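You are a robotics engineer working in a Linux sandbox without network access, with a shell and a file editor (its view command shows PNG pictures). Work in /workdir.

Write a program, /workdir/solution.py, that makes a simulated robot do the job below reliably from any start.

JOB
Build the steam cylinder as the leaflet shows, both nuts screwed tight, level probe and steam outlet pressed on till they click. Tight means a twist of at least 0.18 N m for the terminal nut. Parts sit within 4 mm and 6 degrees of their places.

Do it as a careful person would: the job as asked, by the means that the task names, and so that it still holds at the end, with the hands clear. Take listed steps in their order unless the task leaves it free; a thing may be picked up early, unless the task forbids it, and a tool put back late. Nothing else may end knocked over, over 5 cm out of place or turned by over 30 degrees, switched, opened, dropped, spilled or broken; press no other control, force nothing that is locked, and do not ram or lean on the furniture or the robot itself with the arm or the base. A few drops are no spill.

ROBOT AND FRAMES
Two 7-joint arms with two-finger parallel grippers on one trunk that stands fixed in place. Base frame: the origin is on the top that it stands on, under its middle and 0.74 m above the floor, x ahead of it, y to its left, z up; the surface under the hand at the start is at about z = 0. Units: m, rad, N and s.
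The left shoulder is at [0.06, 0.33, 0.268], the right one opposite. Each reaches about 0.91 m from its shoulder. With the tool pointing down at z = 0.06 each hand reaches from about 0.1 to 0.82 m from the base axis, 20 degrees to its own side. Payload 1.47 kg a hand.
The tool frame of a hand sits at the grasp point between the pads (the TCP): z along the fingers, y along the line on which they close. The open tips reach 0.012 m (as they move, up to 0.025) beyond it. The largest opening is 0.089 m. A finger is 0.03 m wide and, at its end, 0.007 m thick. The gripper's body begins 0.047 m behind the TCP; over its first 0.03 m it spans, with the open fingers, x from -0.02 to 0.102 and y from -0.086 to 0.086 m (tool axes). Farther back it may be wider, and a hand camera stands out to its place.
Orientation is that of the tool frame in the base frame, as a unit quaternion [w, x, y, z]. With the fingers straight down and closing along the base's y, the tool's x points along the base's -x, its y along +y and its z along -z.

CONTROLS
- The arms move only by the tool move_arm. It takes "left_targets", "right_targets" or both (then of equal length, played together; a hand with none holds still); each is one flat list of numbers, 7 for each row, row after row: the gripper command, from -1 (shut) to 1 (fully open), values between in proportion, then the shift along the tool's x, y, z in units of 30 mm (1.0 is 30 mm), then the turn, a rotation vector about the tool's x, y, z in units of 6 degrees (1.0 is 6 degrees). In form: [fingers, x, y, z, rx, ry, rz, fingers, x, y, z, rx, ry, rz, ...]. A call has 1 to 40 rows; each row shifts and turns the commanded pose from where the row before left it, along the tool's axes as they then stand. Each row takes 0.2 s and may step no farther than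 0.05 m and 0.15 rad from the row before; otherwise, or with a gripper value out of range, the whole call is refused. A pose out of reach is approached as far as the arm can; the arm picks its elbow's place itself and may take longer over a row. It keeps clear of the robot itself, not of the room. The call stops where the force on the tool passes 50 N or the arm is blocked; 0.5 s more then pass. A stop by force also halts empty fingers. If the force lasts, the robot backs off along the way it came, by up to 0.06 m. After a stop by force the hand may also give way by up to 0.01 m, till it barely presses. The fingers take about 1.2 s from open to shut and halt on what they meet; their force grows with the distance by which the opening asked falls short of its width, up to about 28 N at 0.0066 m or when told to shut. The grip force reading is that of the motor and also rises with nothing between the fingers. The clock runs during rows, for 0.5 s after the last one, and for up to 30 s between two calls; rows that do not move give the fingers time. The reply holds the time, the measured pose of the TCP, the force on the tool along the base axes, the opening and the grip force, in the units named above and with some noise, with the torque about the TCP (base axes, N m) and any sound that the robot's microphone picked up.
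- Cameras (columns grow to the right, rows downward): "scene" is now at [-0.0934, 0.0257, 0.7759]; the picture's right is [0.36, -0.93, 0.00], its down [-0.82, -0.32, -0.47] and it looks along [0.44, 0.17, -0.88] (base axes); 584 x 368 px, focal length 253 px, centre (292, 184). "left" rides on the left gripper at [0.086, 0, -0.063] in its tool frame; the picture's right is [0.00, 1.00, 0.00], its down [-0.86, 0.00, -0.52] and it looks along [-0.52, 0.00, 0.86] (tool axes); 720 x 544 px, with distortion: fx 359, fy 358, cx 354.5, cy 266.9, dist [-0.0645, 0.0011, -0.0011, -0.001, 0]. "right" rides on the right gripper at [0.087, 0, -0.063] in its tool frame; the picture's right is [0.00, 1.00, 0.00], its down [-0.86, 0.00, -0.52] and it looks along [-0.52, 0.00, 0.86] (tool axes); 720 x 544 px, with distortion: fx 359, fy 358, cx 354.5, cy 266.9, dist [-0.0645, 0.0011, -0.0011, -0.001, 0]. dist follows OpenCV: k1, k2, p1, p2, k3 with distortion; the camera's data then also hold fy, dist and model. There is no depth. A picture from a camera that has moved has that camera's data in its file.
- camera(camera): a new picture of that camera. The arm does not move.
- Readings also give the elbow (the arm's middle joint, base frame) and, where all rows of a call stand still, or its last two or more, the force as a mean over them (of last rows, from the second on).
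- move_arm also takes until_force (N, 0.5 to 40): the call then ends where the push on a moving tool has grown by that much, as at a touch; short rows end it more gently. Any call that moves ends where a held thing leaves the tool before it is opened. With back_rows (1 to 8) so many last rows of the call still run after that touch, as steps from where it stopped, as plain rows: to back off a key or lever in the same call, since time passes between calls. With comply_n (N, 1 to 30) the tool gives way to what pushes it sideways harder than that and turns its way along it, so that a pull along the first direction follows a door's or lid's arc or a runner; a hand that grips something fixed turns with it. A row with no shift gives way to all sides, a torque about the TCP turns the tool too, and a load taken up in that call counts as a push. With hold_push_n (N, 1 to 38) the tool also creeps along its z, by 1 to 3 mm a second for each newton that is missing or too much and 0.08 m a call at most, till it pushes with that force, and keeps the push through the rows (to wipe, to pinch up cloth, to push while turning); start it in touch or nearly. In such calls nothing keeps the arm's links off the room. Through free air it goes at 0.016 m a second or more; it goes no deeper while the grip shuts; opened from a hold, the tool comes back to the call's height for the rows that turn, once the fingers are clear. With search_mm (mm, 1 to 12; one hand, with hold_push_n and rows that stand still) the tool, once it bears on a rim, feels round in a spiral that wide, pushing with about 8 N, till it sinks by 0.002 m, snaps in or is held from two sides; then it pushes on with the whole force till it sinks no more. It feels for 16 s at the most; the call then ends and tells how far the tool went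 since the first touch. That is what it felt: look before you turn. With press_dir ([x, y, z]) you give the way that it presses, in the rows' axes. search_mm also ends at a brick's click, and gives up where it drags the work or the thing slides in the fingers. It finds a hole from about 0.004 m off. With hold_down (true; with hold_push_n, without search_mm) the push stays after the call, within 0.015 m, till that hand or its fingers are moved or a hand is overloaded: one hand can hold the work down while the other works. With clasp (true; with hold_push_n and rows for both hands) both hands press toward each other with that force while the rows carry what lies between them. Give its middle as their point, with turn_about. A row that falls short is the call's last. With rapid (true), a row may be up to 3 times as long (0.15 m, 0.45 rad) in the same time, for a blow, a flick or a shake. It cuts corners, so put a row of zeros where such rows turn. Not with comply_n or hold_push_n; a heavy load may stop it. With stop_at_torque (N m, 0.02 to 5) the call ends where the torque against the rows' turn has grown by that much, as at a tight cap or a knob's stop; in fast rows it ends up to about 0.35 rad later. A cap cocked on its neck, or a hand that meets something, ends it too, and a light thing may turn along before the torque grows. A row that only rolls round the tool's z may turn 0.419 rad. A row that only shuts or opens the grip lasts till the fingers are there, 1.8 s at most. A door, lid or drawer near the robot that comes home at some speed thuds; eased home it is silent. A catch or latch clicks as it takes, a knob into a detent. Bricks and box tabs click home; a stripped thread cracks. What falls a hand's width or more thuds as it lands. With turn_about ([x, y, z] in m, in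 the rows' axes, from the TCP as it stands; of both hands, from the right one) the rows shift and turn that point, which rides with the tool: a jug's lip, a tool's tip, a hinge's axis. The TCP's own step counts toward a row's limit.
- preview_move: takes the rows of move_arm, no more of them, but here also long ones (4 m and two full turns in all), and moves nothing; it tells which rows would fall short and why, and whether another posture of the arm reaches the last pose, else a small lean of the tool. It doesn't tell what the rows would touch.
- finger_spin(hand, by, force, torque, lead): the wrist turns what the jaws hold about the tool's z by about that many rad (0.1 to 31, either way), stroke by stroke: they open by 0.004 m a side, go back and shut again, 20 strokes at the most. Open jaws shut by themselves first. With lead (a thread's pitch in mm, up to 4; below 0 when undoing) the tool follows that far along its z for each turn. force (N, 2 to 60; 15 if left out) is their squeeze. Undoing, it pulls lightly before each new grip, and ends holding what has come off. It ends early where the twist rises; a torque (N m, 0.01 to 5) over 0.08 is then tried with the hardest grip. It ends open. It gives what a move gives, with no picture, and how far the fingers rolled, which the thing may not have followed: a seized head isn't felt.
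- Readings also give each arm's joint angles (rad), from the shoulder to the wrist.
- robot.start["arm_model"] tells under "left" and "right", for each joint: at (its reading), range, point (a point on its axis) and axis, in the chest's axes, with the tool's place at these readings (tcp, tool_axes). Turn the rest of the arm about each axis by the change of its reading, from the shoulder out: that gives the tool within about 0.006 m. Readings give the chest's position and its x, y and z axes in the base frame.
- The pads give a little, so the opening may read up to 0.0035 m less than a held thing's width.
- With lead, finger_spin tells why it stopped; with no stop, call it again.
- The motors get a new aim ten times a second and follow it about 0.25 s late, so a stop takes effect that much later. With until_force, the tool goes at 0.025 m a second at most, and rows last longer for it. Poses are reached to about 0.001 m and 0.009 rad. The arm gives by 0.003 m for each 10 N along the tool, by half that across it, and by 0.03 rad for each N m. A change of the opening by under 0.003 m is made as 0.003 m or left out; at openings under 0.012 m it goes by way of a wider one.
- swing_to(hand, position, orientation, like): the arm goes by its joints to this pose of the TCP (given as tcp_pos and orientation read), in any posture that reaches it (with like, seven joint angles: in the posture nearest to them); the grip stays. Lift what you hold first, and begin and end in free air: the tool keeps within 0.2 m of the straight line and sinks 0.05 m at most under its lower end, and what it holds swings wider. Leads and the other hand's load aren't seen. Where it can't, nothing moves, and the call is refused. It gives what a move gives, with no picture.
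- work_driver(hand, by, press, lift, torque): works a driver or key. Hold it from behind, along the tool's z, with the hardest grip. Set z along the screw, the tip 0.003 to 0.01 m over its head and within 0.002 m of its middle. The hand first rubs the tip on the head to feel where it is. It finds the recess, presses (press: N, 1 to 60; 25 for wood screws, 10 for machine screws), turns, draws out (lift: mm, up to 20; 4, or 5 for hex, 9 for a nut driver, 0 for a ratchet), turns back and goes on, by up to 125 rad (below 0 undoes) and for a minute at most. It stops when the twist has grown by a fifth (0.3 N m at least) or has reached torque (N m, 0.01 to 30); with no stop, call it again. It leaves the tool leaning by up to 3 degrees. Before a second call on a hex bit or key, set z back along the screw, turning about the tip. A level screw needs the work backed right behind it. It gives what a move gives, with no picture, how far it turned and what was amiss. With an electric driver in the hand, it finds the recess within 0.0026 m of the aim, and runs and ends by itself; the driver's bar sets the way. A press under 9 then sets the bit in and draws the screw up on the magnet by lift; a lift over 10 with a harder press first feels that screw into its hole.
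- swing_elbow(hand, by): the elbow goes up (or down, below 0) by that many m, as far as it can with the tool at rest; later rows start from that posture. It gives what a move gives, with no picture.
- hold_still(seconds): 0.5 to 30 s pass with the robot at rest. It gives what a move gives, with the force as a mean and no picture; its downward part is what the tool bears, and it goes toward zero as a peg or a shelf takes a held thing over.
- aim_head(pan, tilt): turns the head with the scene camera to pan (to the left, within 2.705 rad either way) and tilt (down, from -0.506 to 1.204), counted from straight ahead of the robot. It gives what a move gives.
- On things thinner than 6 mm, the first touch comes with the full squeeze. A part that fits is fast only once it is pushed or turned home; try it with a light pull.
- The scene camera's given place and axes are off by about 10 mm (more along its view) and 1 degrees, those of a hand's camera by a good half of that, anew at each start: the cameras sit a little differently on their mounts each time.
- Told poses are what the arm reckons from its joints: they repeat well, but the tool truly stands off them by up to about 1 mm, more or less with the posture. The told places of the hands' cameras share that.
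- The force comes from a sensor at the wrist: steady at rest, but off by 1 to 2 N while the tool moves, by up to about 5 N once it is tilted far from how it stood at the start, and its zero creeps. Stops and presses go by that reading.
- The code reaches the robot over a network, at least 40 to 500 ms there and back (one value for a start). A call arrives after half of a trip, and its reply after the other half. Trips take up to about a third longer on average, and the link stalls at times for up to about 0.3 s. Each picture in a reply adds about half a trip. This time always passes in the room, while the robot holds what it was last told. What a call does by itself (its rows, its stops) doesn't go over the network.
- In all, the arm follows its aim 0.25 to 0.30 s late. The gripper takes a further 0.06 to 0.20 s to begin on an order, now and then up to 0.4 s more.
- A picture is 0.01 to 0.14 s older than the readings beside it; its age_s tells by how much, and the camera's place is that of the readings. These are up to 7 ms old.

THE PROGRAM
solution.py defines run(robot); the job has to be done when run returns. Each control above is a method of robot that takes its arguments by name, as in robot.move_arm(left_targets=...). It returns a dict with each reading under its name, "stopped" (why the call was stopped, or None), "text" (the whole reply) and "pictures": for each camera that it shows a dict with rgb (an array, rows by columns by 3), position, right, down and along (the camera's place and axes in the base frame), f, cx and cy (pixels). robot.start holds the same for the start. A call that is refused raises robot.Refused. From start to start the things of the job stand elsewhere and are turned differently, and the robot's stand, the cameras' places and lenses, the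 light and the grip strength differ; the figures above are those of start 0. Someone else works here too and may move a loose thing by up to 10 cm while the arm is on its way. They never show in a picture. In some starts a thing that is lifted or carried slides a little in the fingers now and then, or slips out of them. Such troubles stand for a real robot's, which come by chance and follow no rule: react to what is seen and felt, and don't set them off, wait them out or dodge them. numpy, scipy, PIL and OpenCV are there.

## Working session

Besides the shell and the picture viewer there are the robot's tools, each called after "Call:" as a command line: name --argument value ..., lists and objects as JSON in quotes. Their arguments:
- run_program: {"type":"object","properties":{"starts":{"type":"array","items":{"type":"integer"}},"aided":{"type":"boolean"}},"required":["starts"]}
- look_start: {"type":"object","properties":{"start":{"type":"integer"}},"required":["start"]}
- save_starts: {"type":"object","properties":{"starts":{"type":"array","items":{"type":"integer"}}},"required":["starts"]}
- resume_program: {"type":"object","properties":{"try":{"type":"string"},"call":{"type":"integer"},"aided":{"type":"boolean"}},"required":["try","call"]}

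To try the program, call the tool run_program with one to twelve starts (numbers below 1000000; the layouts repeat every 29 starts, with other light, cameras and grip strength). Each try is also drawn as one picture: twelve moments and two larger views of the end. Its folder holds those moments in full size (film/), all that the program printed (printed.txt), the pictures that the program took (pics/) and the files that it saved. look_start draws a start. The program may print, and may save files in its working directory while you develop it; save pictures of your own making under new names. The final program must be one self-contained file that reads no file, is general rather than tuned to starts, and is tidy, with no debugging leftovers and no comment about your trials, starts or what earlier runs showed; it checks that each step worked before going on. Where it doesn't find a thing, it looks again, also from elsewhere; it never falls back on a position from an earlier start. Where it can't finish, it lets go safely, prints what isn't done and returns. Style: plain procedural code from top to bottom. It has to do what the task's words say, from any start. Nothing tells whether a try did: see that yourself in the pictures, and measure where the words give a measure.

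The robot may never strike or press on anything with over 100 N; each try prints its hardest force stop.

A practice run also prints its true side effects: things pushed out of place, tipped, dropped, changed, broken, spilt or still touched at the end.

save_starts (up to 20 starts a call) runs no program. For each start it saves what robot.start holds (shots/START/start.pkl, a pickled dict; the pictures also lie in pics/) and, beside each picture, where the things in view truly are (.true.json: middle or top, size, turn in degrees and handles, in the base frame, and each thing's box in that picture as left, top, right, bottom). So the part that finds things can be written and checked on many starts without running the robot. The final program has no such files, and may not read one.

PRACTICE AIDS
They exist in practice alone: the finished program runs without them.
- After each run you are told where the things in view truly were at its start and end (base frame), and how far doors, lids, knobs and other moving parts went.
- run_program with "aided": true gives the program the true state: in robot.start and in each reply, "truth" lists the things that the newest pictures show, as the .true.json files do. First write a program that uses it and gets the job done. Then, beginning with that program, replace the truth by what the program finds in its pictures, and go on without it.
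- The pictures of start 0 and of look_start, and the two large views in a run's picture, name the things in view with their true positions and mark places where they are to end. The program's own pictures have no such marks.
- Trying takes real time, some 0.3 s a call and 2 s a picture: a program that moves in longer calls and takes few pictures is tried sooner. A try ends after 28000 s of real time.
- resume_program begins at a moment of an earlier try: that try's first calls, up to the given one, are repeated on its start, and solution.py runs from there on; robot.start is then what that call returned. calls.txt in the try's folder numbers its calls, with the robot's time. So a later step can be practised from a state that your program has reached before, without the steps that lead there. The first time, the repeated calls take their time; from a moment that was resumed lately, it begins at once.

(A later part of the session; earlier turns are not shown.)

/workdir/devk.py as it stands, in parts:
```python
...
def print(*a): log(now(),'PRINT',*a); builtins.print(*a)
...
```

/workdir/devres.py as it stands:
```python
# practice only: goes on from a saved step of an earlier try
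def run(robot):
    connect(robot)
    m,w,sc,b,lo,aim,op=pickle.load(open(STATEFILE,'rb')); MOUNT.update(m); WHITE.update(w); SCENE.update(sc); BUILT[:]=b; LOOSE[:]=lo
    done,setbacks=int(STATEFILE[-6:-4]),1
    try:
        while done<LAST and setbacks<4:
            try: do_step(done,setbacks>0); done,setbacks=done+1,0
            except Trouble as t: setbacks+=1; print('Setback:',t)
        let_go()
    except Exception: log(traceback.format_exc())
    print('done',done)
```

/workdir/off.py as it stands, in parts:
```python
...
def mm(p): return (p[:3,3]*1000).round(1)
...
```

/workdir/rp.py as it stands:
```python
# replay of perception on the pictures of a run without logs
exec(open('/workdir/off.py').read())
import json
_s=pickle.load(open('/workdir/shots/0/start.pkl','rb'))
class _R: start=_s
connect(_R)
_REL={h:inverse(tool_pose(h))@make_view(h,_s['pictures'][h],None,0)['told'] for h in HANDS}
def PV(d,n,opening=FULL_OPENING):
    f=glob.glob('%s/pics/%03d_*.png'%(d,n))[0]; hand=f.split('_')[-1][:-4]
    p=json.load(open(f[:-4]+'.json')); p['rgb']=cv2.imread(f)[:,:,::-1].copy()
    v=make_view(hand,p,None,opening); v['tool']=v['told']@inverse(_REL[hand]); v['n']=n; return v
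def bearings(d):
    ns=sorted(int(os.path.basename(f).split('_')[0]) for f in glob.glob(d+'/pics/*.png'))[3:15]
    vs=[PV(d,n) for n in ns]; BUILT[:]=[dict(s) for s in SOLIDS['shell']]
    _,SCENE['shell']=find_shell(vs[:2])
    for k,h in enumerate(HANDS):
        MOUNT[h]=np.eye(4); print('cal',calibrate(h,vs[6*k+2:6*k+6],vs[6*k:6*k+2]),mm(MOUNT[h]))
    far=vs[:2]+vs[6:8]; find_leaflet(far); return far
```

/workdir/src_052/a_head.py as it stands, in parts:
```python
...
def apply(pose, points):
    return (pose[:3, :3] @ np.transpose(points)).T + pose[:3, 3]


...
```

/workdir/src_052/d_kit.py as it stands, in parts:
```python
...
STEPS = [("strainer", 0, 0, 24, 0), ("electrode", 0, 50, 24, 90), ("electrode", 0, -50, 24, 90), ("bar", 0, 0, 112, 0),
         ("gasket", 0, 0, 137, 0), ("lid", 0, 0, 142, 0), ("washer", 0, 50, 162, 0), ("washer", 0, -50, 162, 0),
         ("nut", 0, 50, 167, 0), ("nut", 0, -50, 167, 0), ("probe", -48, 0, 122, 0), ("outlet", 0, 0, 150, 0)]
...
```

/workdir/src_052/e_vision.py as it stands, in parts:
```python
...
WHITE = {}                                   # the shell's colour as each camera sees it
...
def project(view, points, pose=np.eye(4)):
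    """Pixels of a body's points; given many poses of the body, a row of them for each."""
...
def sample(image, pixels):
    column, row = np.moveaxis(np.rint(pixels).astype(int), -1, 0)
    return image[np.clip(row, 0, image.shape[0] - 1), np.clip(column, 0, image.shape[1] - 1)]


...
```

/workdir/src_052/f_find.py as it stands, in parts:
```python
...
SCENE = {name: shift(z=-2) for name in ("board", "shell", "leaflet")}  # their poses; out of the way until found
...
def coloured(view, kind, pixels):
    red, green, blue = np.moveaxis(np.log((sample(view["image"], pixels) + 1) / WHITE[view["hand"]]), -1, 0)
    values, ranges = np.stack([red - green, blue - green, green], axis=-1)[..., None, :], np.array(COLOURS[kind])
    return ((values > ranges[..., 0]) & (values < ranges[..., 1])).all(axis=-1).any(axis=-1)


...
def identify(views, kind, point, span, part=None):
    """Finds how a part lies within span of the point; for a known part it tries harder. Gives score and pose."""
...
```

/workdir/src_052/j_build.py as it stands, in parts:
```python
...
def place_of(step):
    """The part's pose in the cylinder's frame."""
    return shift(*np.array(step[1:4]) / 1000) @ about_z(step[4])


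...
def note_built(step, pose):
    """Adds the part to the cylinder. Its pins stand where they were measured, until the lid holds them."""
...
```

View /workdir/v1.png

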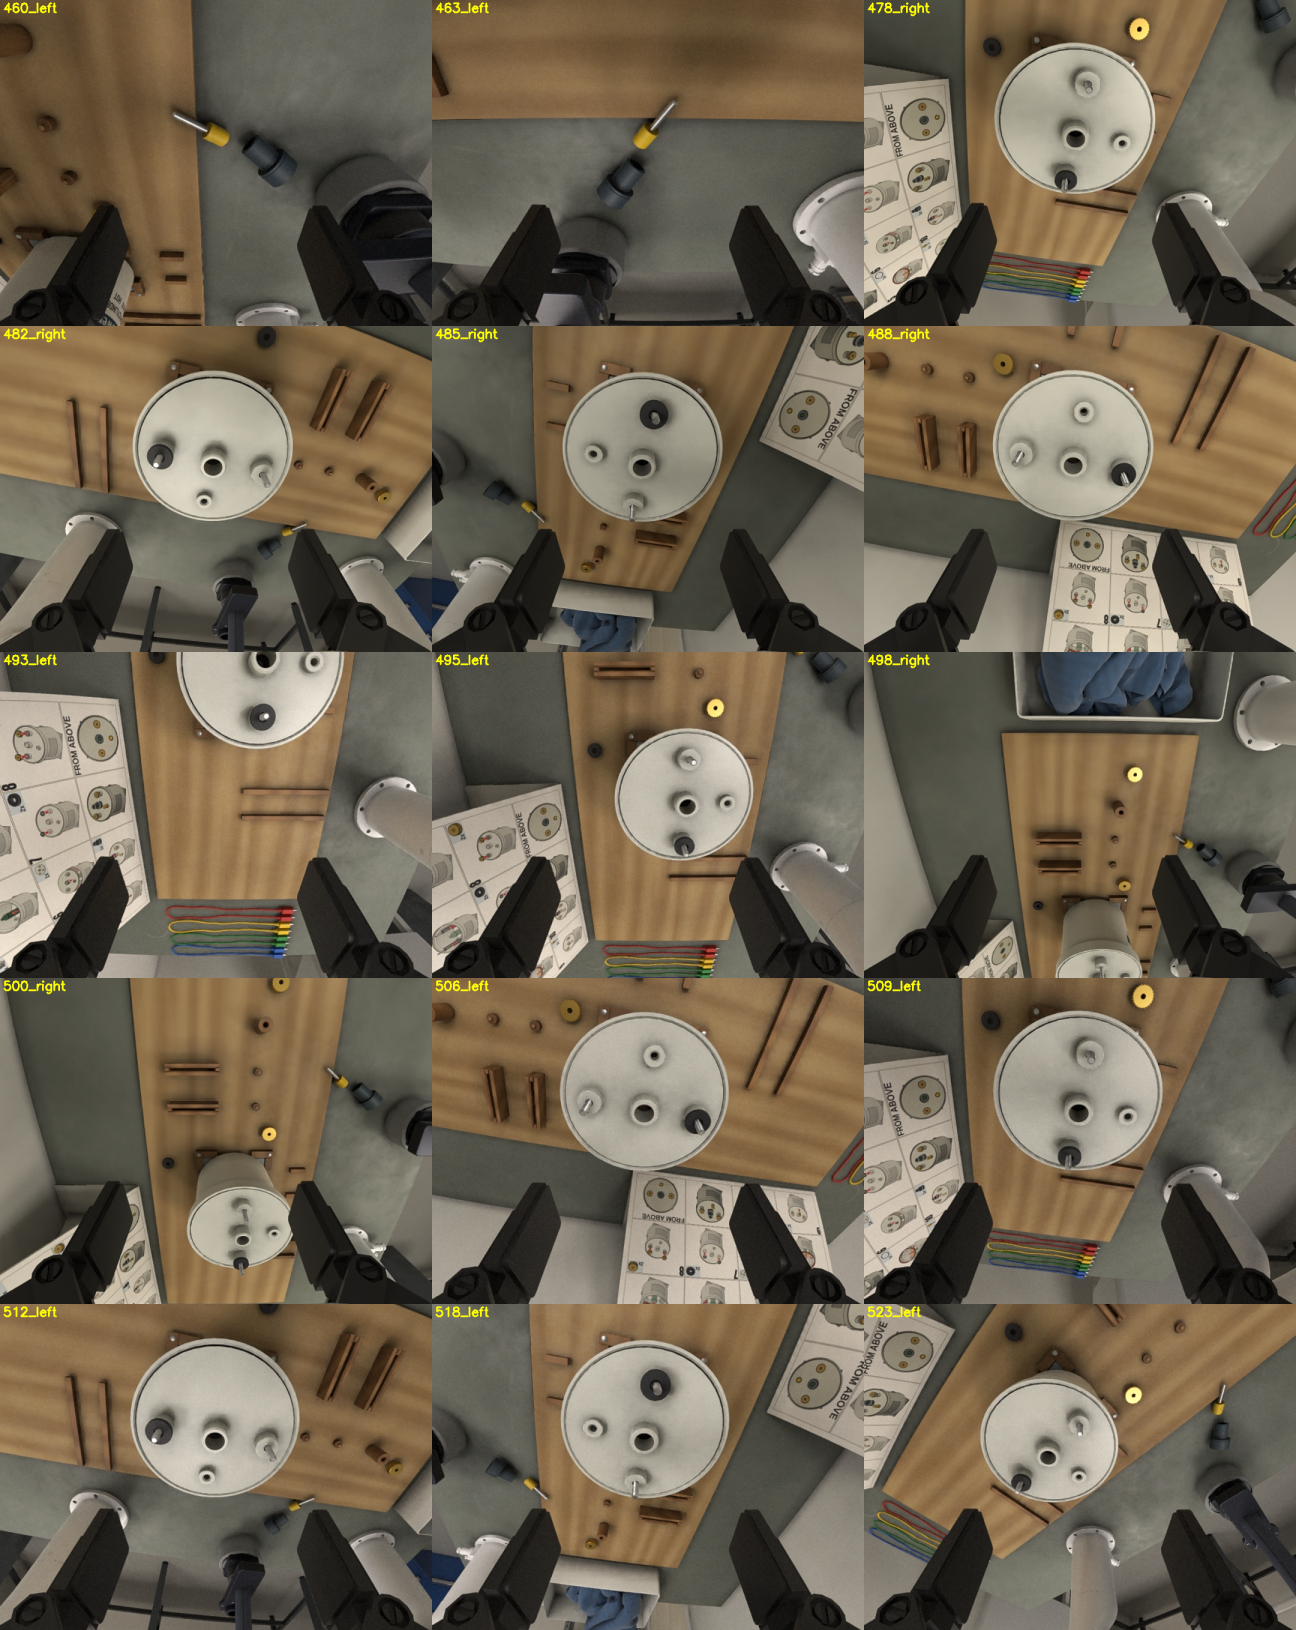

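```bash
cd /workdir; cat > t111.py <<'E'
exec(open('/workdir/rp.py').read())
d='runs/052_start306'
far=bearings(d)
for s in STEPS[:7]: note_built(s,SCENE['shell']@place_of(s))
vs=[PV(d,n) for n in (441,444,452,454,478,495,500,509)]
s,p=identify(vs,'washer',np.array([.484,.07,.015]),.03); print(s,mm(p))
pts=apply(p,[[.008*np.cos(a),.008*np.sin(a),.0047] for a in np.linspace(0,6.28,24)])
for v in vs:
    r,g,b=np.moveaxis(np.log((sample(v['image'],project(v,pts))+1)/WHITE[v['hand']]),-1,0)
    print(v['n'],v['hand'],np.median(r-g).round(2),np.median(b-g).round(2),np.median(g).round(2),coloured(v,'washer',project(v,pts)).mean().round(2), WHITE[v['hand']])
    tab=np.array([[.55,y,0] for y in np.linspace(-.1,.05,20)])
    r,g,b=np.moveaxis(np.log((sample(v['image'],project(v,tab))+1)/WHITE[v['hand']]),-1,0)
    print('   table',np.median(r-g).round(2),np.median(b-g).round(2),np.median(g).round(2))
E
python3 t111.py; cat src/e_vision.py; cat off.py; ls shots | wc -l; ls runs | wc -l; df -h . | tail -1; nproc
```

```text
cal 0.6494373074645429 [0.2 1.8 2. ]
cal 0.6643687852331296 [ 0.5  1.8 -8. ]
0.47868906752240464 [485.   85.7  12.3]
441 left -0.01 0.03 -1.73 1.0 [182.88 177.03 162.89]
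   table 0.2 -0.32 -0.62
444 left -0.01 -0.0 -1.78 1.0 [182.88 177.03 162.89]
   table -0.03 -0.04 -0.8
452 right 0.03 -0.0 -1.73 0.92 [173.57 168.84 152.09]
   table 0.02 -0.05 -1.51
454 right 0.02 -0.01 -1.76 0.88 [173.57 168.84 152.09]
   table -0.03 -0.05 -0.85
478 right 0.01 0.01 -1.63 1.0 [173.57 168.84 152.09]
   table -0.03 -0.04 -0.75
495 left 0.03 0.01 -1.64 1.0 [182.88 177.03 162.89]
   table -0.03 -0.04 -0.74
500 right 0.02 -0.01 -1.59 0.88 [173.57 168.84 152.09]
   table -0.03 -0.04 -0.69
509 left 0.02 0.04 -1.78 1.0 [182.88 177.03 162.89]
   table -0.03 -0.04 -0.91

# ---------------------------------------------------------------- measuring in pictures

MOUNT = {hand: np.eye(4) for hand in HANDS}  # true camera pose in the frame of the told one
WHITE = {}                                   # the shell's colour as each camera sees it


def edge_field(image, blur):
    """For each pixel a complex number: twice the angle of the edge there, and how clear it is."""
    smooth = cv2.GaussianBlur(image, (0, 0), blur)
    across, down = cv2.Sobel(smooth, -1, 1, 0) / 8, cv2.Sobel(smooth, -1, 0, 1) / 8
    xx, yy, xy = (cv2.GaussianBlur(p.sum(axis=2), (0, 0), blur) for p in (across ** 2, down ** 2, across * down))
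    floor = (0.035 * smooth.mean(axis=2) + 1.5) ** 2 / blur
    return ((xx - yy + 2j * xy) / (xx + yy + floor)).astype(np.complex64)


def make_view(hand, picture, tool, opening):
    told = shift(*picture["position"])
    told[:3, :3] = Rotation.from_matrix(np.array([picture[k] for k in ("right", "down", "along")]).T).as_matrix()
    image = picture["rgb"].astype(np.float32)
    return {"hand": hand, "told": told, "tool": tool, "opening": opening, "lens": picture,
            "image": cv2.GaussianBlur(image, (0, 0), 0.7),
            "sharp": edge_field(image, 0.8), "soft": edge_field(image, 1.6)}


def look(hand):
    picture = call("camera", camera=hand)["pictures"][hand]
    return make_view(hand, picture, tool_pose(hand), reading(hand, "gripper_width"))


def camera_pose(view):
    return view["told"] @ MOUNT[view["hand"]]


def project(view, points, pose=np.eye(4)):
    """Pixels of a body's points; given many poses of the body, a row of them for each."""
    lens, pose = view["lens"], inverse(camera_pose(view)) @ pose
    x, y, depth = np.moveaxis(points @ pose[..., :3, :3].swapaxes(-1, -2) + pose[..., None, :3, 3], -1, 0)
    x, y = x / np.maximum(depth, 1e-3), y / np.maximum(depth, 1e-3)
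    k1, k2, p1, p2, k3 = lens["dist"]
    square = np.minimum(x * x + y * y, 3)
    gain = 1 + square * (k1 + square * (k2 + square * k3))
    return np.stack([lens["f"] * (x * gain + 2 * p1 * x * y + p2 * (square + 2 * x * x)) + lens["cx"],
                     lens["fy"] * (y * gain + p1 * (square + 2 * y * y) + 2 * p2 * x * y) + lens["cy"]], axis=-1)


def in_picture(view, pixels):
    rows, columns = view["sharp"].shape
    return (pixels[..., 0] > 3) & (pixels[..., 0] < columns - 4) & (pixels[..., 1] > 3) & (pixels[..., 1] < rows - 4)


def in_sight(view, points, others):
    """Which base frame points are neither outside the picture nor behind the fingers or the others."""
    seen = in_picture(view, project(view, points))
    for solids, pose in [(fingers(view["opening"] + 0.0005), view["tool"])] + others:
        back = inverse(pose)
        local, eye = apply(back, points[seen]), apply(back, camera_pose(view)[:3, 3])
        seen[seen] = ~np.any([hidden_by(solid, local, eye) for solid in solids], axis=0)
    return seen


def outline(view, solids, pose, others):
    """The body's edge points that the view shows, in the body's frame, and the edges' normals in the picture."""
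    eye = apply(inverse(pose), camera_pose(view)[:3, 3])
    spacing = 4 * np.linalg.norm(eye - solids[0]["centre"]) / view["lens"]["f"]
    points, directions = map(np.vstack, zip(*[edges_of(s, spacing, eye) for s in solids if s["edges"]]))
    seen = in_sight(view, apply(pose, points), [(solids, pose)] + others)
    points, directions = points[seen], directions[seen]
    along = unit(project(view, points + 1e-4 * directions, pose) - project(view, points, pose))
    return points, np.c_[-along[:, 1], along[:, 0]]


def sample(image, pixels):
    column, row = np.moveaxis(np.rint(pixels).astype(int), -1, 0)
    return image[np.clip(row, 0, image.shape[0] - 1), np.clip(column, 0, image.shape[1] - 1)]


def agreement(view, field, pixels, normals):
    """Per point, from -1 to 1: whether the picture has an edge there that runs the same way."""
    return (sample(view[field], pixels) * (normals[:, 0] - 1j * normals[:, 1]) ** 2).real * in_picture(view, pixels)


def edge_share(views, solids, pose, others, changes):
    """How well the body's edges match the pictures after each of these small changes of its pose."""
    total, count = 0, 5
    for view in views:
        points, normals = outline(view, solids, pose, others)
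        keep = slice(None, None, 1 + len(points) // 150)
        total = total + agreement(view, "soft", project(view, points[keep], changes @ pose), normals[keep]).sum(axis=1)
        count += len(points[keep])
    return total / count


def scan(views, solids, pose, span, others, plane=np.eye(3)[:2]):
    """Slides the body in the plane, up to span either way, to where its edges match best. Gives score and pose."""
    nearest = min(np.linalg.norm(camera_pose(view)[:3, 3] - pose[:3, 3]) for view in views)
    steps = np.linspace(-span, span, 2 * int(span / (0.008 * nearest)) + 3)
    changes = nudge(np.array(list(product(steps, steps))) @ np.c_[plane, 0 * plane])
    scores = edge_share(views, solids, pose, others, changes)
    return scores.max(), changes[np.argmax(scores)] @ pose


def nearest_edges(view, pixels, normals, reach):
    """How far along each normal the picture's edge lies, and how much to trust it."""
    steps = np.arange(-reach - 1, reach + 1.01, 0.5)
    places = pixels[:, None] + steps[:, None] * normals[:, None]
    profile = np.stack([map_coordinates(channel, [places[..., 1], places[..., 0]], order=1, mode="nearest")
                        for channel in np.moveaxis(view["image"], -1, 0)], axis=-1)
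    slope = np.linalg.norm(profile[:, 2:] - profile[:, :-2], axis=2)
    before, at, after, steps = slope[:, :-2], slope[:, 1:-1], slope[:, 2:], steps[2:-2]
    merit = np.sqrt(at) * (at > before) * (at >= after) * np.exp(-(steps / reach) ** 2)
    peak = np.arange(len(pixels)), np.argmax(merit, axis=1)
    bend = np.minimum(before[peak] - 2 * at[peak] + after[peak], -1e-6)
    found = steps[peak[1]] + np.clip(0.25 * (before[peak] - after[peak]) / bend, -0.3, 0.3)
    clear = agreement(view, "sharp", pixels + found[:, None] * normals, normals)
    return found, np.maximum(clear, 0) * (merit[peak] > 0)


def adjust(views, things, poses_for, spreads, others, reaches=(5, 3, 2, 2)):
    """Finds the values, each within about its spread of zero, for which the things' edges fit the views.

    Each thing is a list of solids, and poses_for(values, view) lists their poses. Gives the values and a score up to 1.
    """
    spreads = np.array(spreads, float)
    scaled, score = np.zeros(len(spreads)), 0.0
    for reach in reaches:
        gaps, trusts, slopes = [], [], []
        for view in views:
            posed = list(zip(things, poses_for(scaled * spreads, view)))
            varied = np.array([poses_for((scaled + 0.01 * way) * spreads, view) for way in np.eye(len(spreads))])
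            for k, (solids, pose) in enumerate(posed):
                points, normals = outline(view, solids, pose, others + posed[:k] + posed[k + 1:])
                pixels = project(view, points, pose)
                gap, trust = nearest_edges(view, pixels, normals, reach)
                gaps.append(gap)
                trusts.append(trust)
                slopes.append(((project(view, points, varied[:, k]) - pixels) * normals).sum(axis=2).T / 0.01)
        gaps, trusts, slopes = np.concatenate(gaps), np.concatenate(trusts), np.vstack(slopes)
        step = np.zeros(len(spreads))
        for _ in range(6):
            weighted = slopes.T * (trusts / (1 + ((gaps - slopes @ step) / (0.3 * reach)) ** 2))
            step = np.linalg.solve(weighted @ slopes + np.eye(len(spreads)), weighted @ gaps - scaled)
        scaled = scaled + step
        score = (trusts * np.exp(-((gaps - slopes @ step) / 0.9) ** 2)).sum() / (len(gaps) + 5)
    return scaled * spreads, score


def refine(views, solids, pose, spreads, others, frame=None):
    """Fits a body's pose; spreads are three shifts in mm and three turns in degrees, along the frame's axes."""
    frame = shift(*apply(pose, solids[0]["centre"])) if frame is None else frame
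    rest = inverse(frame) @ pose
    spreads = np.r_[np.array(spreads[:3]) / 1000, np.radians(spreads[3:])]
    values, score = adjust(views, [solids], lambda values, view: [frame @ nudge(values) @ rest], spreads, others)
    return score, frame @ nudge(values) @ rest


def follow(views, solids, pose, span, spreads, others):
    """Finds a body that has shifted sideways by up to span. Gives score and pose."""
    return refine(views, solids, scan(views, solids, pose, span, others)[1], spreads, others)
# offline harness
import pickle,glob,time,sys,os
for f in sorted(glob.glob('/workdir/src/*.py')): exec(compile(open(f).read(),f,'exec'))
np.set_printoptions(suppress=True,precision=2,linewidth=170)
def V(d,n):
    p=pickle.load(open('%s/%s.pkl'%(d,n),'rb')); v=make_view(p.get('hand','right'),p['pic'],p['tool'],p['w']); v['truth']=p['truth']; v['name']=n; return v
def T(d,name): return [t for t in pickle.load(open(d+'/all.pkl','rb')) if name in t['name']]
def mm(p): return (p[:3,3]*1000).round(1)
def overlay(v,bodies,others=[],scale=3,pad=15,crop=True,size=None):
    P=[project(v,outline(v,s,pose,others)[0],pose) for s,pose in bodies]; P=np.vstack(P)
    im=v['lens']['rgb'][:,:,::-1]; x0=y0=0
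    if crop and len(P):
        x0,y0=np.maximum(P.min(0)-pad,0).astype(int); x1,y1=(P.max(0)+pad).astype(int); im=im[y0:y1,x0:x1]
    if size: scale=size/max(im.shape[:2])
    im=cv2.resize(im,None,fx=scale,fy=scale,interpolation=cv2.INTER_CUBIC)
    im=(255*(im/255.)**.75).astype(np.uint8)
    for u in P-[x0,y0]: cv2.circle(im,tuple(int(round(((k+.5)*scale-.5)*16)) for k in u),16,(255,0,255),-1,cv2.LINE_AA,4)
    return im
from mont import mont
DS=sorted(glob.glob('/workdir/runs/017_*'))
def fitdims(build,par,free,data,reaches=(3,2,2),sig=1.5):
    """data: list of [views,pose,spreads,others,(mount)]; per-item pose is refitted together with the dimensions"""
    par=dict(par); par0=dict(par)
    def pts(p,sp,eye):
        out=[edges_of(s,sp,eye) for s in build(p) if s['edges']]; return np.vstack([o[0] for o in out]),np.vstack([o[1] for o in out])
    for reach in reaches:
        A=np.eye(len(free))/sig**2*4; b=np.array([(par0[k]-par[k]) for k in free])/sig**2*4; scs=[]
        for it in data:
            views,pose,spreads,others,mount=it; MOUNT.update(mount); solids=build(par)
            sc,pose=refine(views,solids,pose,spreads,others); it[1]=pose; scs.append(sc)
            sp6=np.r_[np.array(spreads[:3])/1000,np.radians(spreads[3:])]; fr=shift(*apply(pose,solids[0]['centre']))
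            J=[];g=[];w=[]
            for v in views:
                cam=camera_pose(v); eye=apply(inverse(pose),cam[:3,3]); sp=4*np.linalg.norm(eye-solids[0]['centre'])/359
                P,D=pts(par,sp,eye); ok=in_sight(v,apply(pose,P),[(solids,pose)]+others); tc=inverse(cam)@pose
                u=project(v,apply(tc,P)); al=unit(project(v,apply(tc,P+1e-4*D))-u); n=np.c_[-al[:,1],al[:,0]]
                cols=[]
                for k in free:
                    for e in (1e-4,-1e-4):
                        Q=pts({**par,k:par[k]+e},sp,eye)[0]
                        if Q.shape==P.shape: break
                    cols.append(((project(v,apply(tc,Q))-u)*n).sum(1)/e)
                for way in np.eye(6): cols.append(((project(v,apply(inverse(cam)@fr@nudge(.01*way*sp6)@inverse(fr)@pose,P))-u)*n).sum(1)/.01)
                gap,tr=nearest_edges(v,u[ok],n[ok],reach); J.append(np.array(cols).T[ok]); g.append(gap); w.append(tr/(1+(gap/(.5*reach))**2))
            J=np.vstack(J);g=np.concatenate(g);w=np.concatenate(w); H=(J.T*w)@J; r=(J.T*w)@g; k=len(free)
            Hi=np.linalg.inv(H[k:,k:]+np.eye(6)); A+=H[:k,:k]-H[:k,k:]@Hi@H[k:,:k]; b+=r[:k]-H[:k,k:]@Hi@r[k:]
        d=np.linalg.solve(A,b)
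        for k,x in zip(free,d): par[k]+=x
    print('score %.2f'%np.mean(scs),{k:(round(float(par[k]),2),round(float(s),2)) for k,s in zip(free,np.sqrt(np.diag(np.linalg.inv(A))))})
    return par
def CAL(d): 
    c=pickle.load(open('cal.pkl','rb')); return {h:c[d,h] for h in HANDS}
HH={'strainer':108,'electrode':160,'bar':10,'gasket':5,'lid':24,'washer':5,'nut':14,'probe':56,'outlet':46}
def compare(kind,pose,truth):
    c=apply(pose,[0,0,HH[kind]/2000]); ts=[t for t in truth if kind in t['name']]
    if not ts: return '%s: no truth'%kind,0
    t=min(ts,key=lambda t:np.linalg.norm(c-t['centre'])); e=(c-t['centre'])*1000
    if t['tilt']>20 and t['tilt']<160: dy=wrapped(heading(pose[:3,2])-t['yaw']-90,180)
    elif kind in('lid','bar','electrode'): dy=wrapped(heading(pose[:3,0])-t['yaw']-(0 if kind=='electrode' else 90),360 if kind=='lid' else 180)
    else: dy=0
    bad=np.linalg.norm(e)>2.5 or abs(tilt(pose)-t['tilt'])>5 or abs(dy)>4
    return '%s e%s tilt %.0f/%d dyaw %.1f'%(kind,e.round(1).tolist(),tilt(pose),t['tilt'],dy),bad
ALLK=['lid','gasket','bar','strainer','electrode','electrode','outlet','probe','washer','washer','nut','nut']
def STATE(d):
    m,w,sc,lo=pickle.load(open('/workdir/st%s.pkl'%d[-2:],'rb')); MOUNT.update(m); WHITE.update(w); SCENE.update(sc); BUILT[:]=SOLIDS['shell']; LOOSE[:]=lo
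def W(d,n,state=True):
    """view n of a dev run, with the program's state at that time"""
    if not d.startswith('/') and not d.startswith('runs'): d=glob.glob('/workdir/runs/%s_start%s'%tuple(d.split('.')))[0]
    p=pickle.load(open('%s/v%03d.pkl'%(d,n),'rb')); v=make_view(p['hand'],p['pic'],p['tool'],p['w']); v['truth']=p['truth']; v['n']=n
    if state:
        m,w,sc,b,lo,he=p['state']; MOUNT.update(m); WHITE.update(w); SCENE.update(sc); BUILT[:]=b; LOOSE[:]=lo; HELD.clear(); HELD.update(he)
    return v
def label(im,t): cv2.putText(im,str(t),(3,14),0,.5,(0,255,255),1); return im
29
253
/dev/vda        252G   38G   44G  47% /
2
```

```bash
cd /workdir; cat loader.py; echo -----; cat runs/051_start1080/solution.py | head -120; echo ----; cat mont.py; cat allmock.sh; python3 - <<'E'
import cv2,numpy as np,glob
ims=[]
for k in range(29):
    f=glob.glob('/workdir/shots/%d/pics/*scene.png'%k)[0]
    im=cv2.resize(cv2.imread(f)[40:330,60:560],None,fx=.6,fy=.6,interpolation=cv2.INTER_AREA); cv2.putText(im,str(k),(3,14),0,.5,(0,255,255),1); ims.append(im)
ims.append(ims[0]*0)
cv2.imwrite('/workdir/v1.png',np.vstack([np.hstack(ims[i:i+5]) for i in range(0,30,5)]))
E
```

```text
import glob
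SAVE=True
for f in sorted(glob.glob('/workdir/src/*.py'))+['/workdir/devk.py']: exec(compile(open(f).read(),f,'exec'))
-----
import glob
SAVE=True
for f in sorted(glob.glob('/workdir/src/*.py'))+['/workdir/devk.py','/workdir/devinj2.py']: exec(compile(open(f).read(),f,'exec'))
----
import cv2, pickle, numpy as np, sys
def mont(files,out,cols=2,scale=1.0,crop=None,flip=True):
    ims=[]
    for f in files:
        if isinstance(f,str):
            im=pickle.load(open(f,'rb'))['pic']['rgb'][:,:,::-1] if f.endswith('pkl') else cv2.imread(f)
        else: im=f
        if crop: im=im[crop[1]:crop[3],crop[0]:crop[2]]
        if flip: im=im[::-1,::-1]
        im=cv2.resize(np.ascontiguousarray(im),None,fx=scale,fy=scale,interpolation=cv2.INTER_CUBIC if scale>1 else cv2.INTER_AREA)
        if isinstance(f,str): cv2.putText(im,f.split('/')[-1][:-4],(5,18),0,0.55,(0,255,255),1)
        ims.append(im)
    H=max(i.shape[0] for i in ims); W=max(i.shape[1] for i in ims)
    ims=[cv2.copyMakeBorder(i,0,H-i.shape[0],0,W-i.shape[1],cv2.BORDER_CONSTANT) for i in ims]
    while len(ims)%cols: ims.append(np.zeros_like(ims[0]))
    cv2.imwrite(out,np.vstack([np.hstack(ims[i:i+cols]) for i in range(0,len(ims),cols)]))
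if __name__=='__main__':
    d,out,cols,scale=sys.argv[1:5]
    mont([d+'/'+n+('' if '.' in n else '.pkl') for n in sys.argv[5:]],out,int(cols),float(scale))
seq 0 28 | xargs -P2 -I{} sh -c 'python3 mock.py {} > /tmp/mock{}.txt 2>&1'
for i in $(seq 0 28); do echo "$(tail -1 /tmp/mock$i.txt) picks $(grep -c ' w[1-9]' /tmp/mock$i.txt) $(grep -h -E 'Setback|Not done|Error' /tmp/mock$i.txt | head -2 | tr '\n' ' ')"; done
```

View /workdir/v1.png

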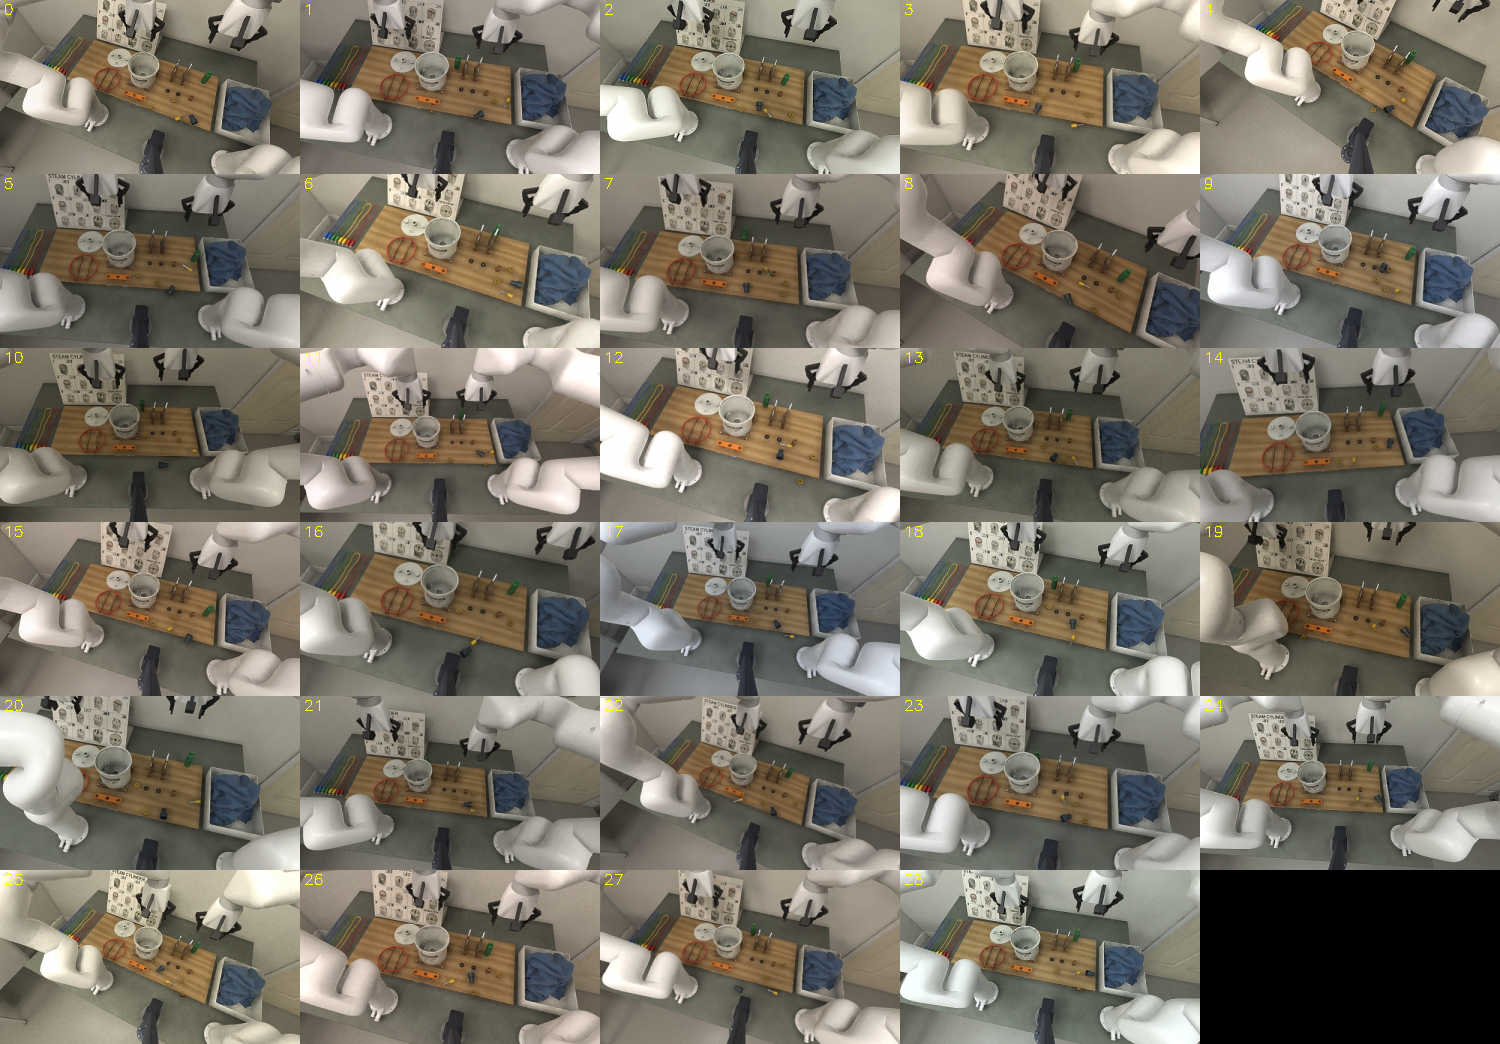

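```bash
cd /workdir; cat devk.py; echo ------; cat devinj2.py; echo -----; cat mkres.sh; ls dev*; cat ed.py; cat build.py
```

```text
# dev logging wrapped round the solution's functions
import pickle, builtins, time, traceback
def log(*a): builtins.print(*a,file=open('log.txt','a'))
def r1(v,k=1000): return np.round(np.array(v)*k,1).tolist()
def now(): return '%6.1f %4.0f #%d'%(ROBOT['now']['time_s'],time.process_time(),NCALL[0])
PRESS=[]; NCALL=[0]; TRUTH={}; NPIC=[0]
HH={'strainer':108,'electrode':160,'bar':10,'gasket':5,'lid':24,'washer':5,'nut':14,'probe':56,'outlet':46}
def compare(kind,pose):
    c=apply(pose,[0,0,HH[kind]/2000]); ts=[t for t in TRUTH.get('last',[]) if kind in t['name']]
    o='%s %s t%.1f h%.0f'%(kind,r1(c),tilt(pose),heading(pose[:3,2] if 20<tilt(pose)<160 else pose[:3,0]))
    if not ts: return o
    t=min(ts,key=lambda t:np.linalg.norm(c-t['centre']))
    return o+' ERR %s true t%d y%d'%(r1(c-t['centre']),t['tilt'],t['yaw'])
def wrap(name,after=None,before=None):
    f=globals()[name]
    def g(*a,**k):
        if before: before(*a,**k)
        r=f(*a,**k)
        if after: after(r,*a,**k)
        return r
    globals()[name]=g
def a_call(r,control,**k):
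    NCALL[0]+=1
    if r.get('truth') and r.get('pictures'): TRUTH['last']=r['truth']
    h=k.get('hand') or k.get('camera') or ('left' if 'left_targets' in k else 'right')
    t=[l for l in r['text'].split('\n') if l.strip() and not l.startswith(('left_','right_','chest','head','time_s','left joints','right joints'))]
    t=' | '.join(t).replace('the force on the tool changed by as much as was asked; the commanded pose now lies on the row\'s line, as far along as the tool got','TOUCH')
    if control=='camera': builtins.print(now(),'camera',h,file=open('calls.log','a')); return
    line=(now(),control[:5],h[0],{a:b for a,b in k.items() if a in('until_force','hold_push_n','search_mm')} or '','p',r1(r[h+'_tcp_pos']),'y%.0f l%.0f'%(heading(tool_pose(h)[:3,1])-90,lean_of(tool_pose(h))),'q',np.round(np.degrees(r[h+'_joint angles'])).astype(int).tolist(),'F',r[h+'_wrist_force'],'w',r[h+'_gripper_width'],t[:300])
    builtins.print(*line,file=open('calls.log','a'))
    if 'stop_at_torque' in k: PRESS[:]=PRESS[-1:]+[r[h+'_wrist_force']]; t+=' before %s'%PRESS[0]; line+=(PRESS[0],)
    if 'left the tool' in t and PICKT[1]: log(now(),'  DROP',PICKT[1]['kind'],'%.1f s after pick at'%(r['time_s']-PICKT[0]),r1(PICKT[1]['tool'][:3,3]),'now',r1(r[h+'_tcp_pos']),control,'thud' in t); return
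    if 'hold_push_n' in k or 'heard' in t or control=='finger_spin' or (r['stopped'] and 'TOUCH' not in t): log('   ',*line)
wrap('call',a_call)
def a_look(v,hand):
    v['n']=NPIC[0]=NPIC[0]+1
    if SAVE: pickle.dump(dict(pic=v['lens'],hand=hand,tool=v['tool'],w=v['opening'],truth=TRUTH.get('last'),state=(MOUNT,WHITE,SCENE,BUILT,LOOSE,HELD)),open('v%03d.pkl'%v['n'],'wb'))
wrap('look',a_look)
def vs(views): return 'v'+','.join(str(v['n']) for v in views)
wrap('calibrate',lambda r,h,a,b:log(now(),'cal',h,'%.2f'%r,r1(SCENE['shell'][:3,3]),'%.1f'%heading(SCENE['shell'][:3,0]),r1(MOUNT[h][:3,3])))
wrap('take_stock',lambda r,k,v=None:log(now(),'stock',len(LOOSE),'of',len(k),' '.join('%s%s t%.0f'%(p['kind'][0],np.round(middle(p['kind'],p['pose'])[:2]*1000).astype(int).tolist(),tilt(p['pose'])) for p in LOOSE)))
LEAD=[0]
leads0=leads
def leads(v,k,c):
    for i,(s,p) in enumerate(leads0(v,k,c)):
        if s<SURE or i>=c: log(now(),'  lead',i,vs(v),'%.2f'%s,compare(k,p))
        yield s,p
wrap('identify',lambda r,v,k,*a:len(a)<3 or log(now(),'  identify',vs(v),'%.2f'%r[0],compare(k,r[1]) if r[1] is not None else None))
def kind_of(solids): return next((k for k in HH if SOLIDS[k] is solids),None)
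INSEAT=[0]
wrap('find_seated',lambda r,s:(INSEAT.__setitem__(0,0),log(now(),'  seated',SEAT[-1][0] if SEAT else None,'%.2f'%max([0]+[x[1] for x in SEAT]),None if r is None else 'dz %.1f '%((r-place_of(s))[2,3]*1000)+compare(s[0],r))),lambda s:(INSEAT.__setitem__(0,1),SEAT.clear()))
SEAT=[]
wrap('by_colour',lambda r,v,*a:INSEAT[0] and SEAT.append((vs(v),r[0])))
wrap('follow',lambda r,v,s,p,*a:kind_of(s) and not INSEAT[0] and log(now(),'  follow',vs(v),'%.2f'%r[0],'d',r1(middle(kind_of(s),r[1])-middle(kind_of(s),p)),compare(kind_of(s),r[1])))
wrap('come_down_on',lambda r,p,g:r or log(now(),'  UNREACHABLE'),lambda p,g:log(now(),'  grasp',g['hand'],'y%.0f l%.0f'%(heading(g['tool'][:3,1])-90,lean_of(g['tool'])),r1(g['tool'][:3,3]),'w',g.get('width'),'open %.4f'%g['opening'],'pad',r1(g['pad'][:3,3]) if 'pad' in g else ''))
BEST=[]
wrap('refine',lambda r,*a:BEST.append(round(r[0],2)))
def a_grip(r,v,g):
    d=inverse(g['pad'])@r@inverse(g['planned'])@g['pad']
    log(now(),'  grip',vs([v]),max(BEST+[0]),'d',r1(d[:3,3]),r1(turn_vector(d),57.3),'w',v['opening'],compare(g['kind'],v['tool']@r),'PRIOR',compare(g['kind'],v['tool']@g['grip']).split('ERR')[-1].split('true')[0])
wrap('measure_grip',a_grip,lambda *a:BEST.clear())
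wrap('review_cylinder',lambda r,v,o:log(now(),'  review',vs(v),r1(SCENE['shell'][:3,3]),'%.1f'%heading(SCENE['shell'][:3,0]),' '.join(s['name'][0]+str(r1(s['centre'][:2])) for s in BUILT if s['name'] in PINS and not s.get('held')),[t['centre'] for t in TRUTH.get('last',[]) if 'shell' in t['name']]))
wrap('sink',lambda r,h,g,l:log(now(),'  sink',r,'dz %.1f'%((tool_pose(h)[2,3]-l)*1000),'F',reading(h,'wrist_force')))
wrap('lay_down',None,lambda h,s:log(now(),'  lay down at',r1(s['pose'][:3,3]),'t%.0f'%tilt(s['pose'])))
def b_step(i,again):
    step=STEPS[i]
    pickle.dump((MOUNT,WHITE,SCENE,BUILT,LOOSE,AIM,OPENING),open('state%02d.pkl'%STEPS.index(step),'wb')); log(now(),'STEP',STEPS.index(step),step[0])
wrap('do_step',None,b_step)
def reachable(hand, goal):
    t=ROBOT["robot"].preview_move(**rows_to(hand, goal, 0.04))["text"]
    if "every row is in reach" not in t: log(now(),'  PREVIEW',hand,r1(goal[:3,3]),'y%.0f l%.0f'%(heading(goal[:3,1])-90,lean_of(goal)),t[:300].replace('\n',' '))
    return "every row is in reach" in t
wrap('swing',lambda r,h,g:r or log(now(),'  NOSWING',h,r1(g[:3,3]),'y%.0f l%.0f'%(heading(g[:3,1])-90,lean_of(g))))
PICKT=[0,None]
wrap('pick',lambda r,p,g:PICKT.__setitem__(slice(0,2),[ROBOT['now']['time_s'],g]))
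def print(*a): log(now(),'PRINT',*a); builtins.print(*a)
run0=run
def run(robot):
    try: run0(robot)
    except Exception: log(traceback.format_exc()); builtins.print('CRASH')
------
# practice only: drops the bar again and again just over the studs
RNG=np.random.default_rng()
INJ={'left':0}
present0=present
def present(hand,goal,height):
    g=HELD[hand]
    if INJ['left'] and goal['leans'][1]<40:
        INJ['left']-=1; INJ['tries']=0
        tool=next(placements(dict(g,grip=g['planned']),goal,obstacles()))
        d=shift(RNG.choice([-1,1])*RNG.uniform(.006,.02),RNG.normal(0,.003),height+RNG.uniform(0,.04))
        c=shift(*(d@tool@g['grip'])[:3,3]); r=c@turn([RNG.normal(0,.03),RNG.normal(0,.15),RNG.normal(0,.03)])@inverse(c)
        approach(hand,r@d@tool,0)
        log(now(),'  INJECT',g['kind'],r1(middle(g['kind'],AIM[hand]@g['grip'])-SCENE['shell'][:3,3]))
        jaws(hand,g['width']+.006); jaws(hand,0); raise Trouble('injected')
    return present0(hand,goal,height)
def run(robot):
    connect(robot)
    take_stock([s[0] for s in STEPS],get_bearings())
    for i,step in enumerate(STEPS[:4]):
        INJ.update(left=4*(step[0]=='bar'),tries=0); k=0
        while INJ['tries']<3:
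            INJ['tries']+=1
            try: do_step(i,k>0); log(now(),'RESULT',step[0],'ok',k); break
            except Trouble as t: log(now(),'PRINT',t); k+=1
            except Exception: log(traceback.format_exc()); return
        else:
            log(now(),'RESULT',step[0],'FAILED',[(t['centre'],t['tilt'],t['yaw']) for t in TRUTH['last'] if step[0] in t['name']]); return
-----
# mkres.sh 039_start1065 02 4
sed "s#'/workdir/devk.py'#'/workdir/devk.py','/workdir/devres.py'#; s#SAVE=True#SAVE=True; STATEFILE='/workdir/runs/$1/state$2.pkl'; LAST=$3#" loader.py > solution.py
dev.py
dev2.py
devinj.py
devinj2.py
devk.py
devres.py
def sub(p,*pairs):
    p='/workdir/src/'+p if not p.startswith('/') else p
    s=open(p).read()
    for a,b in pairs:
        assert s.count(a)==1,(p,a,s.count(a))
        s=s.replace(a,b)
    open(p,'w').write(s)
def redef(p,name,new):
    """replaces a top level function"""
    import re
    p='/workdir/src/'+p; s=open(p).read()
    i=s.index('def %s('%name); m=re.search(r'\n\n\n(?=\S)',s[i:]); j=i+m.start() if m else len(s)
    s=s[:i]+new.strip('\n')+s[j:] if new.strip() else s[:i].rstrip('\n')+s[j:]
    open(p,'w').write(s.rstrip('\n')+'\n')
import glob,re
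s='\n\n\n'.join(open(f).read().strip('\n') for f in sorted(glob.glob('/workdir/src/*.py')))+'\n'
open('/workdir/final.py','w').write(s)
```

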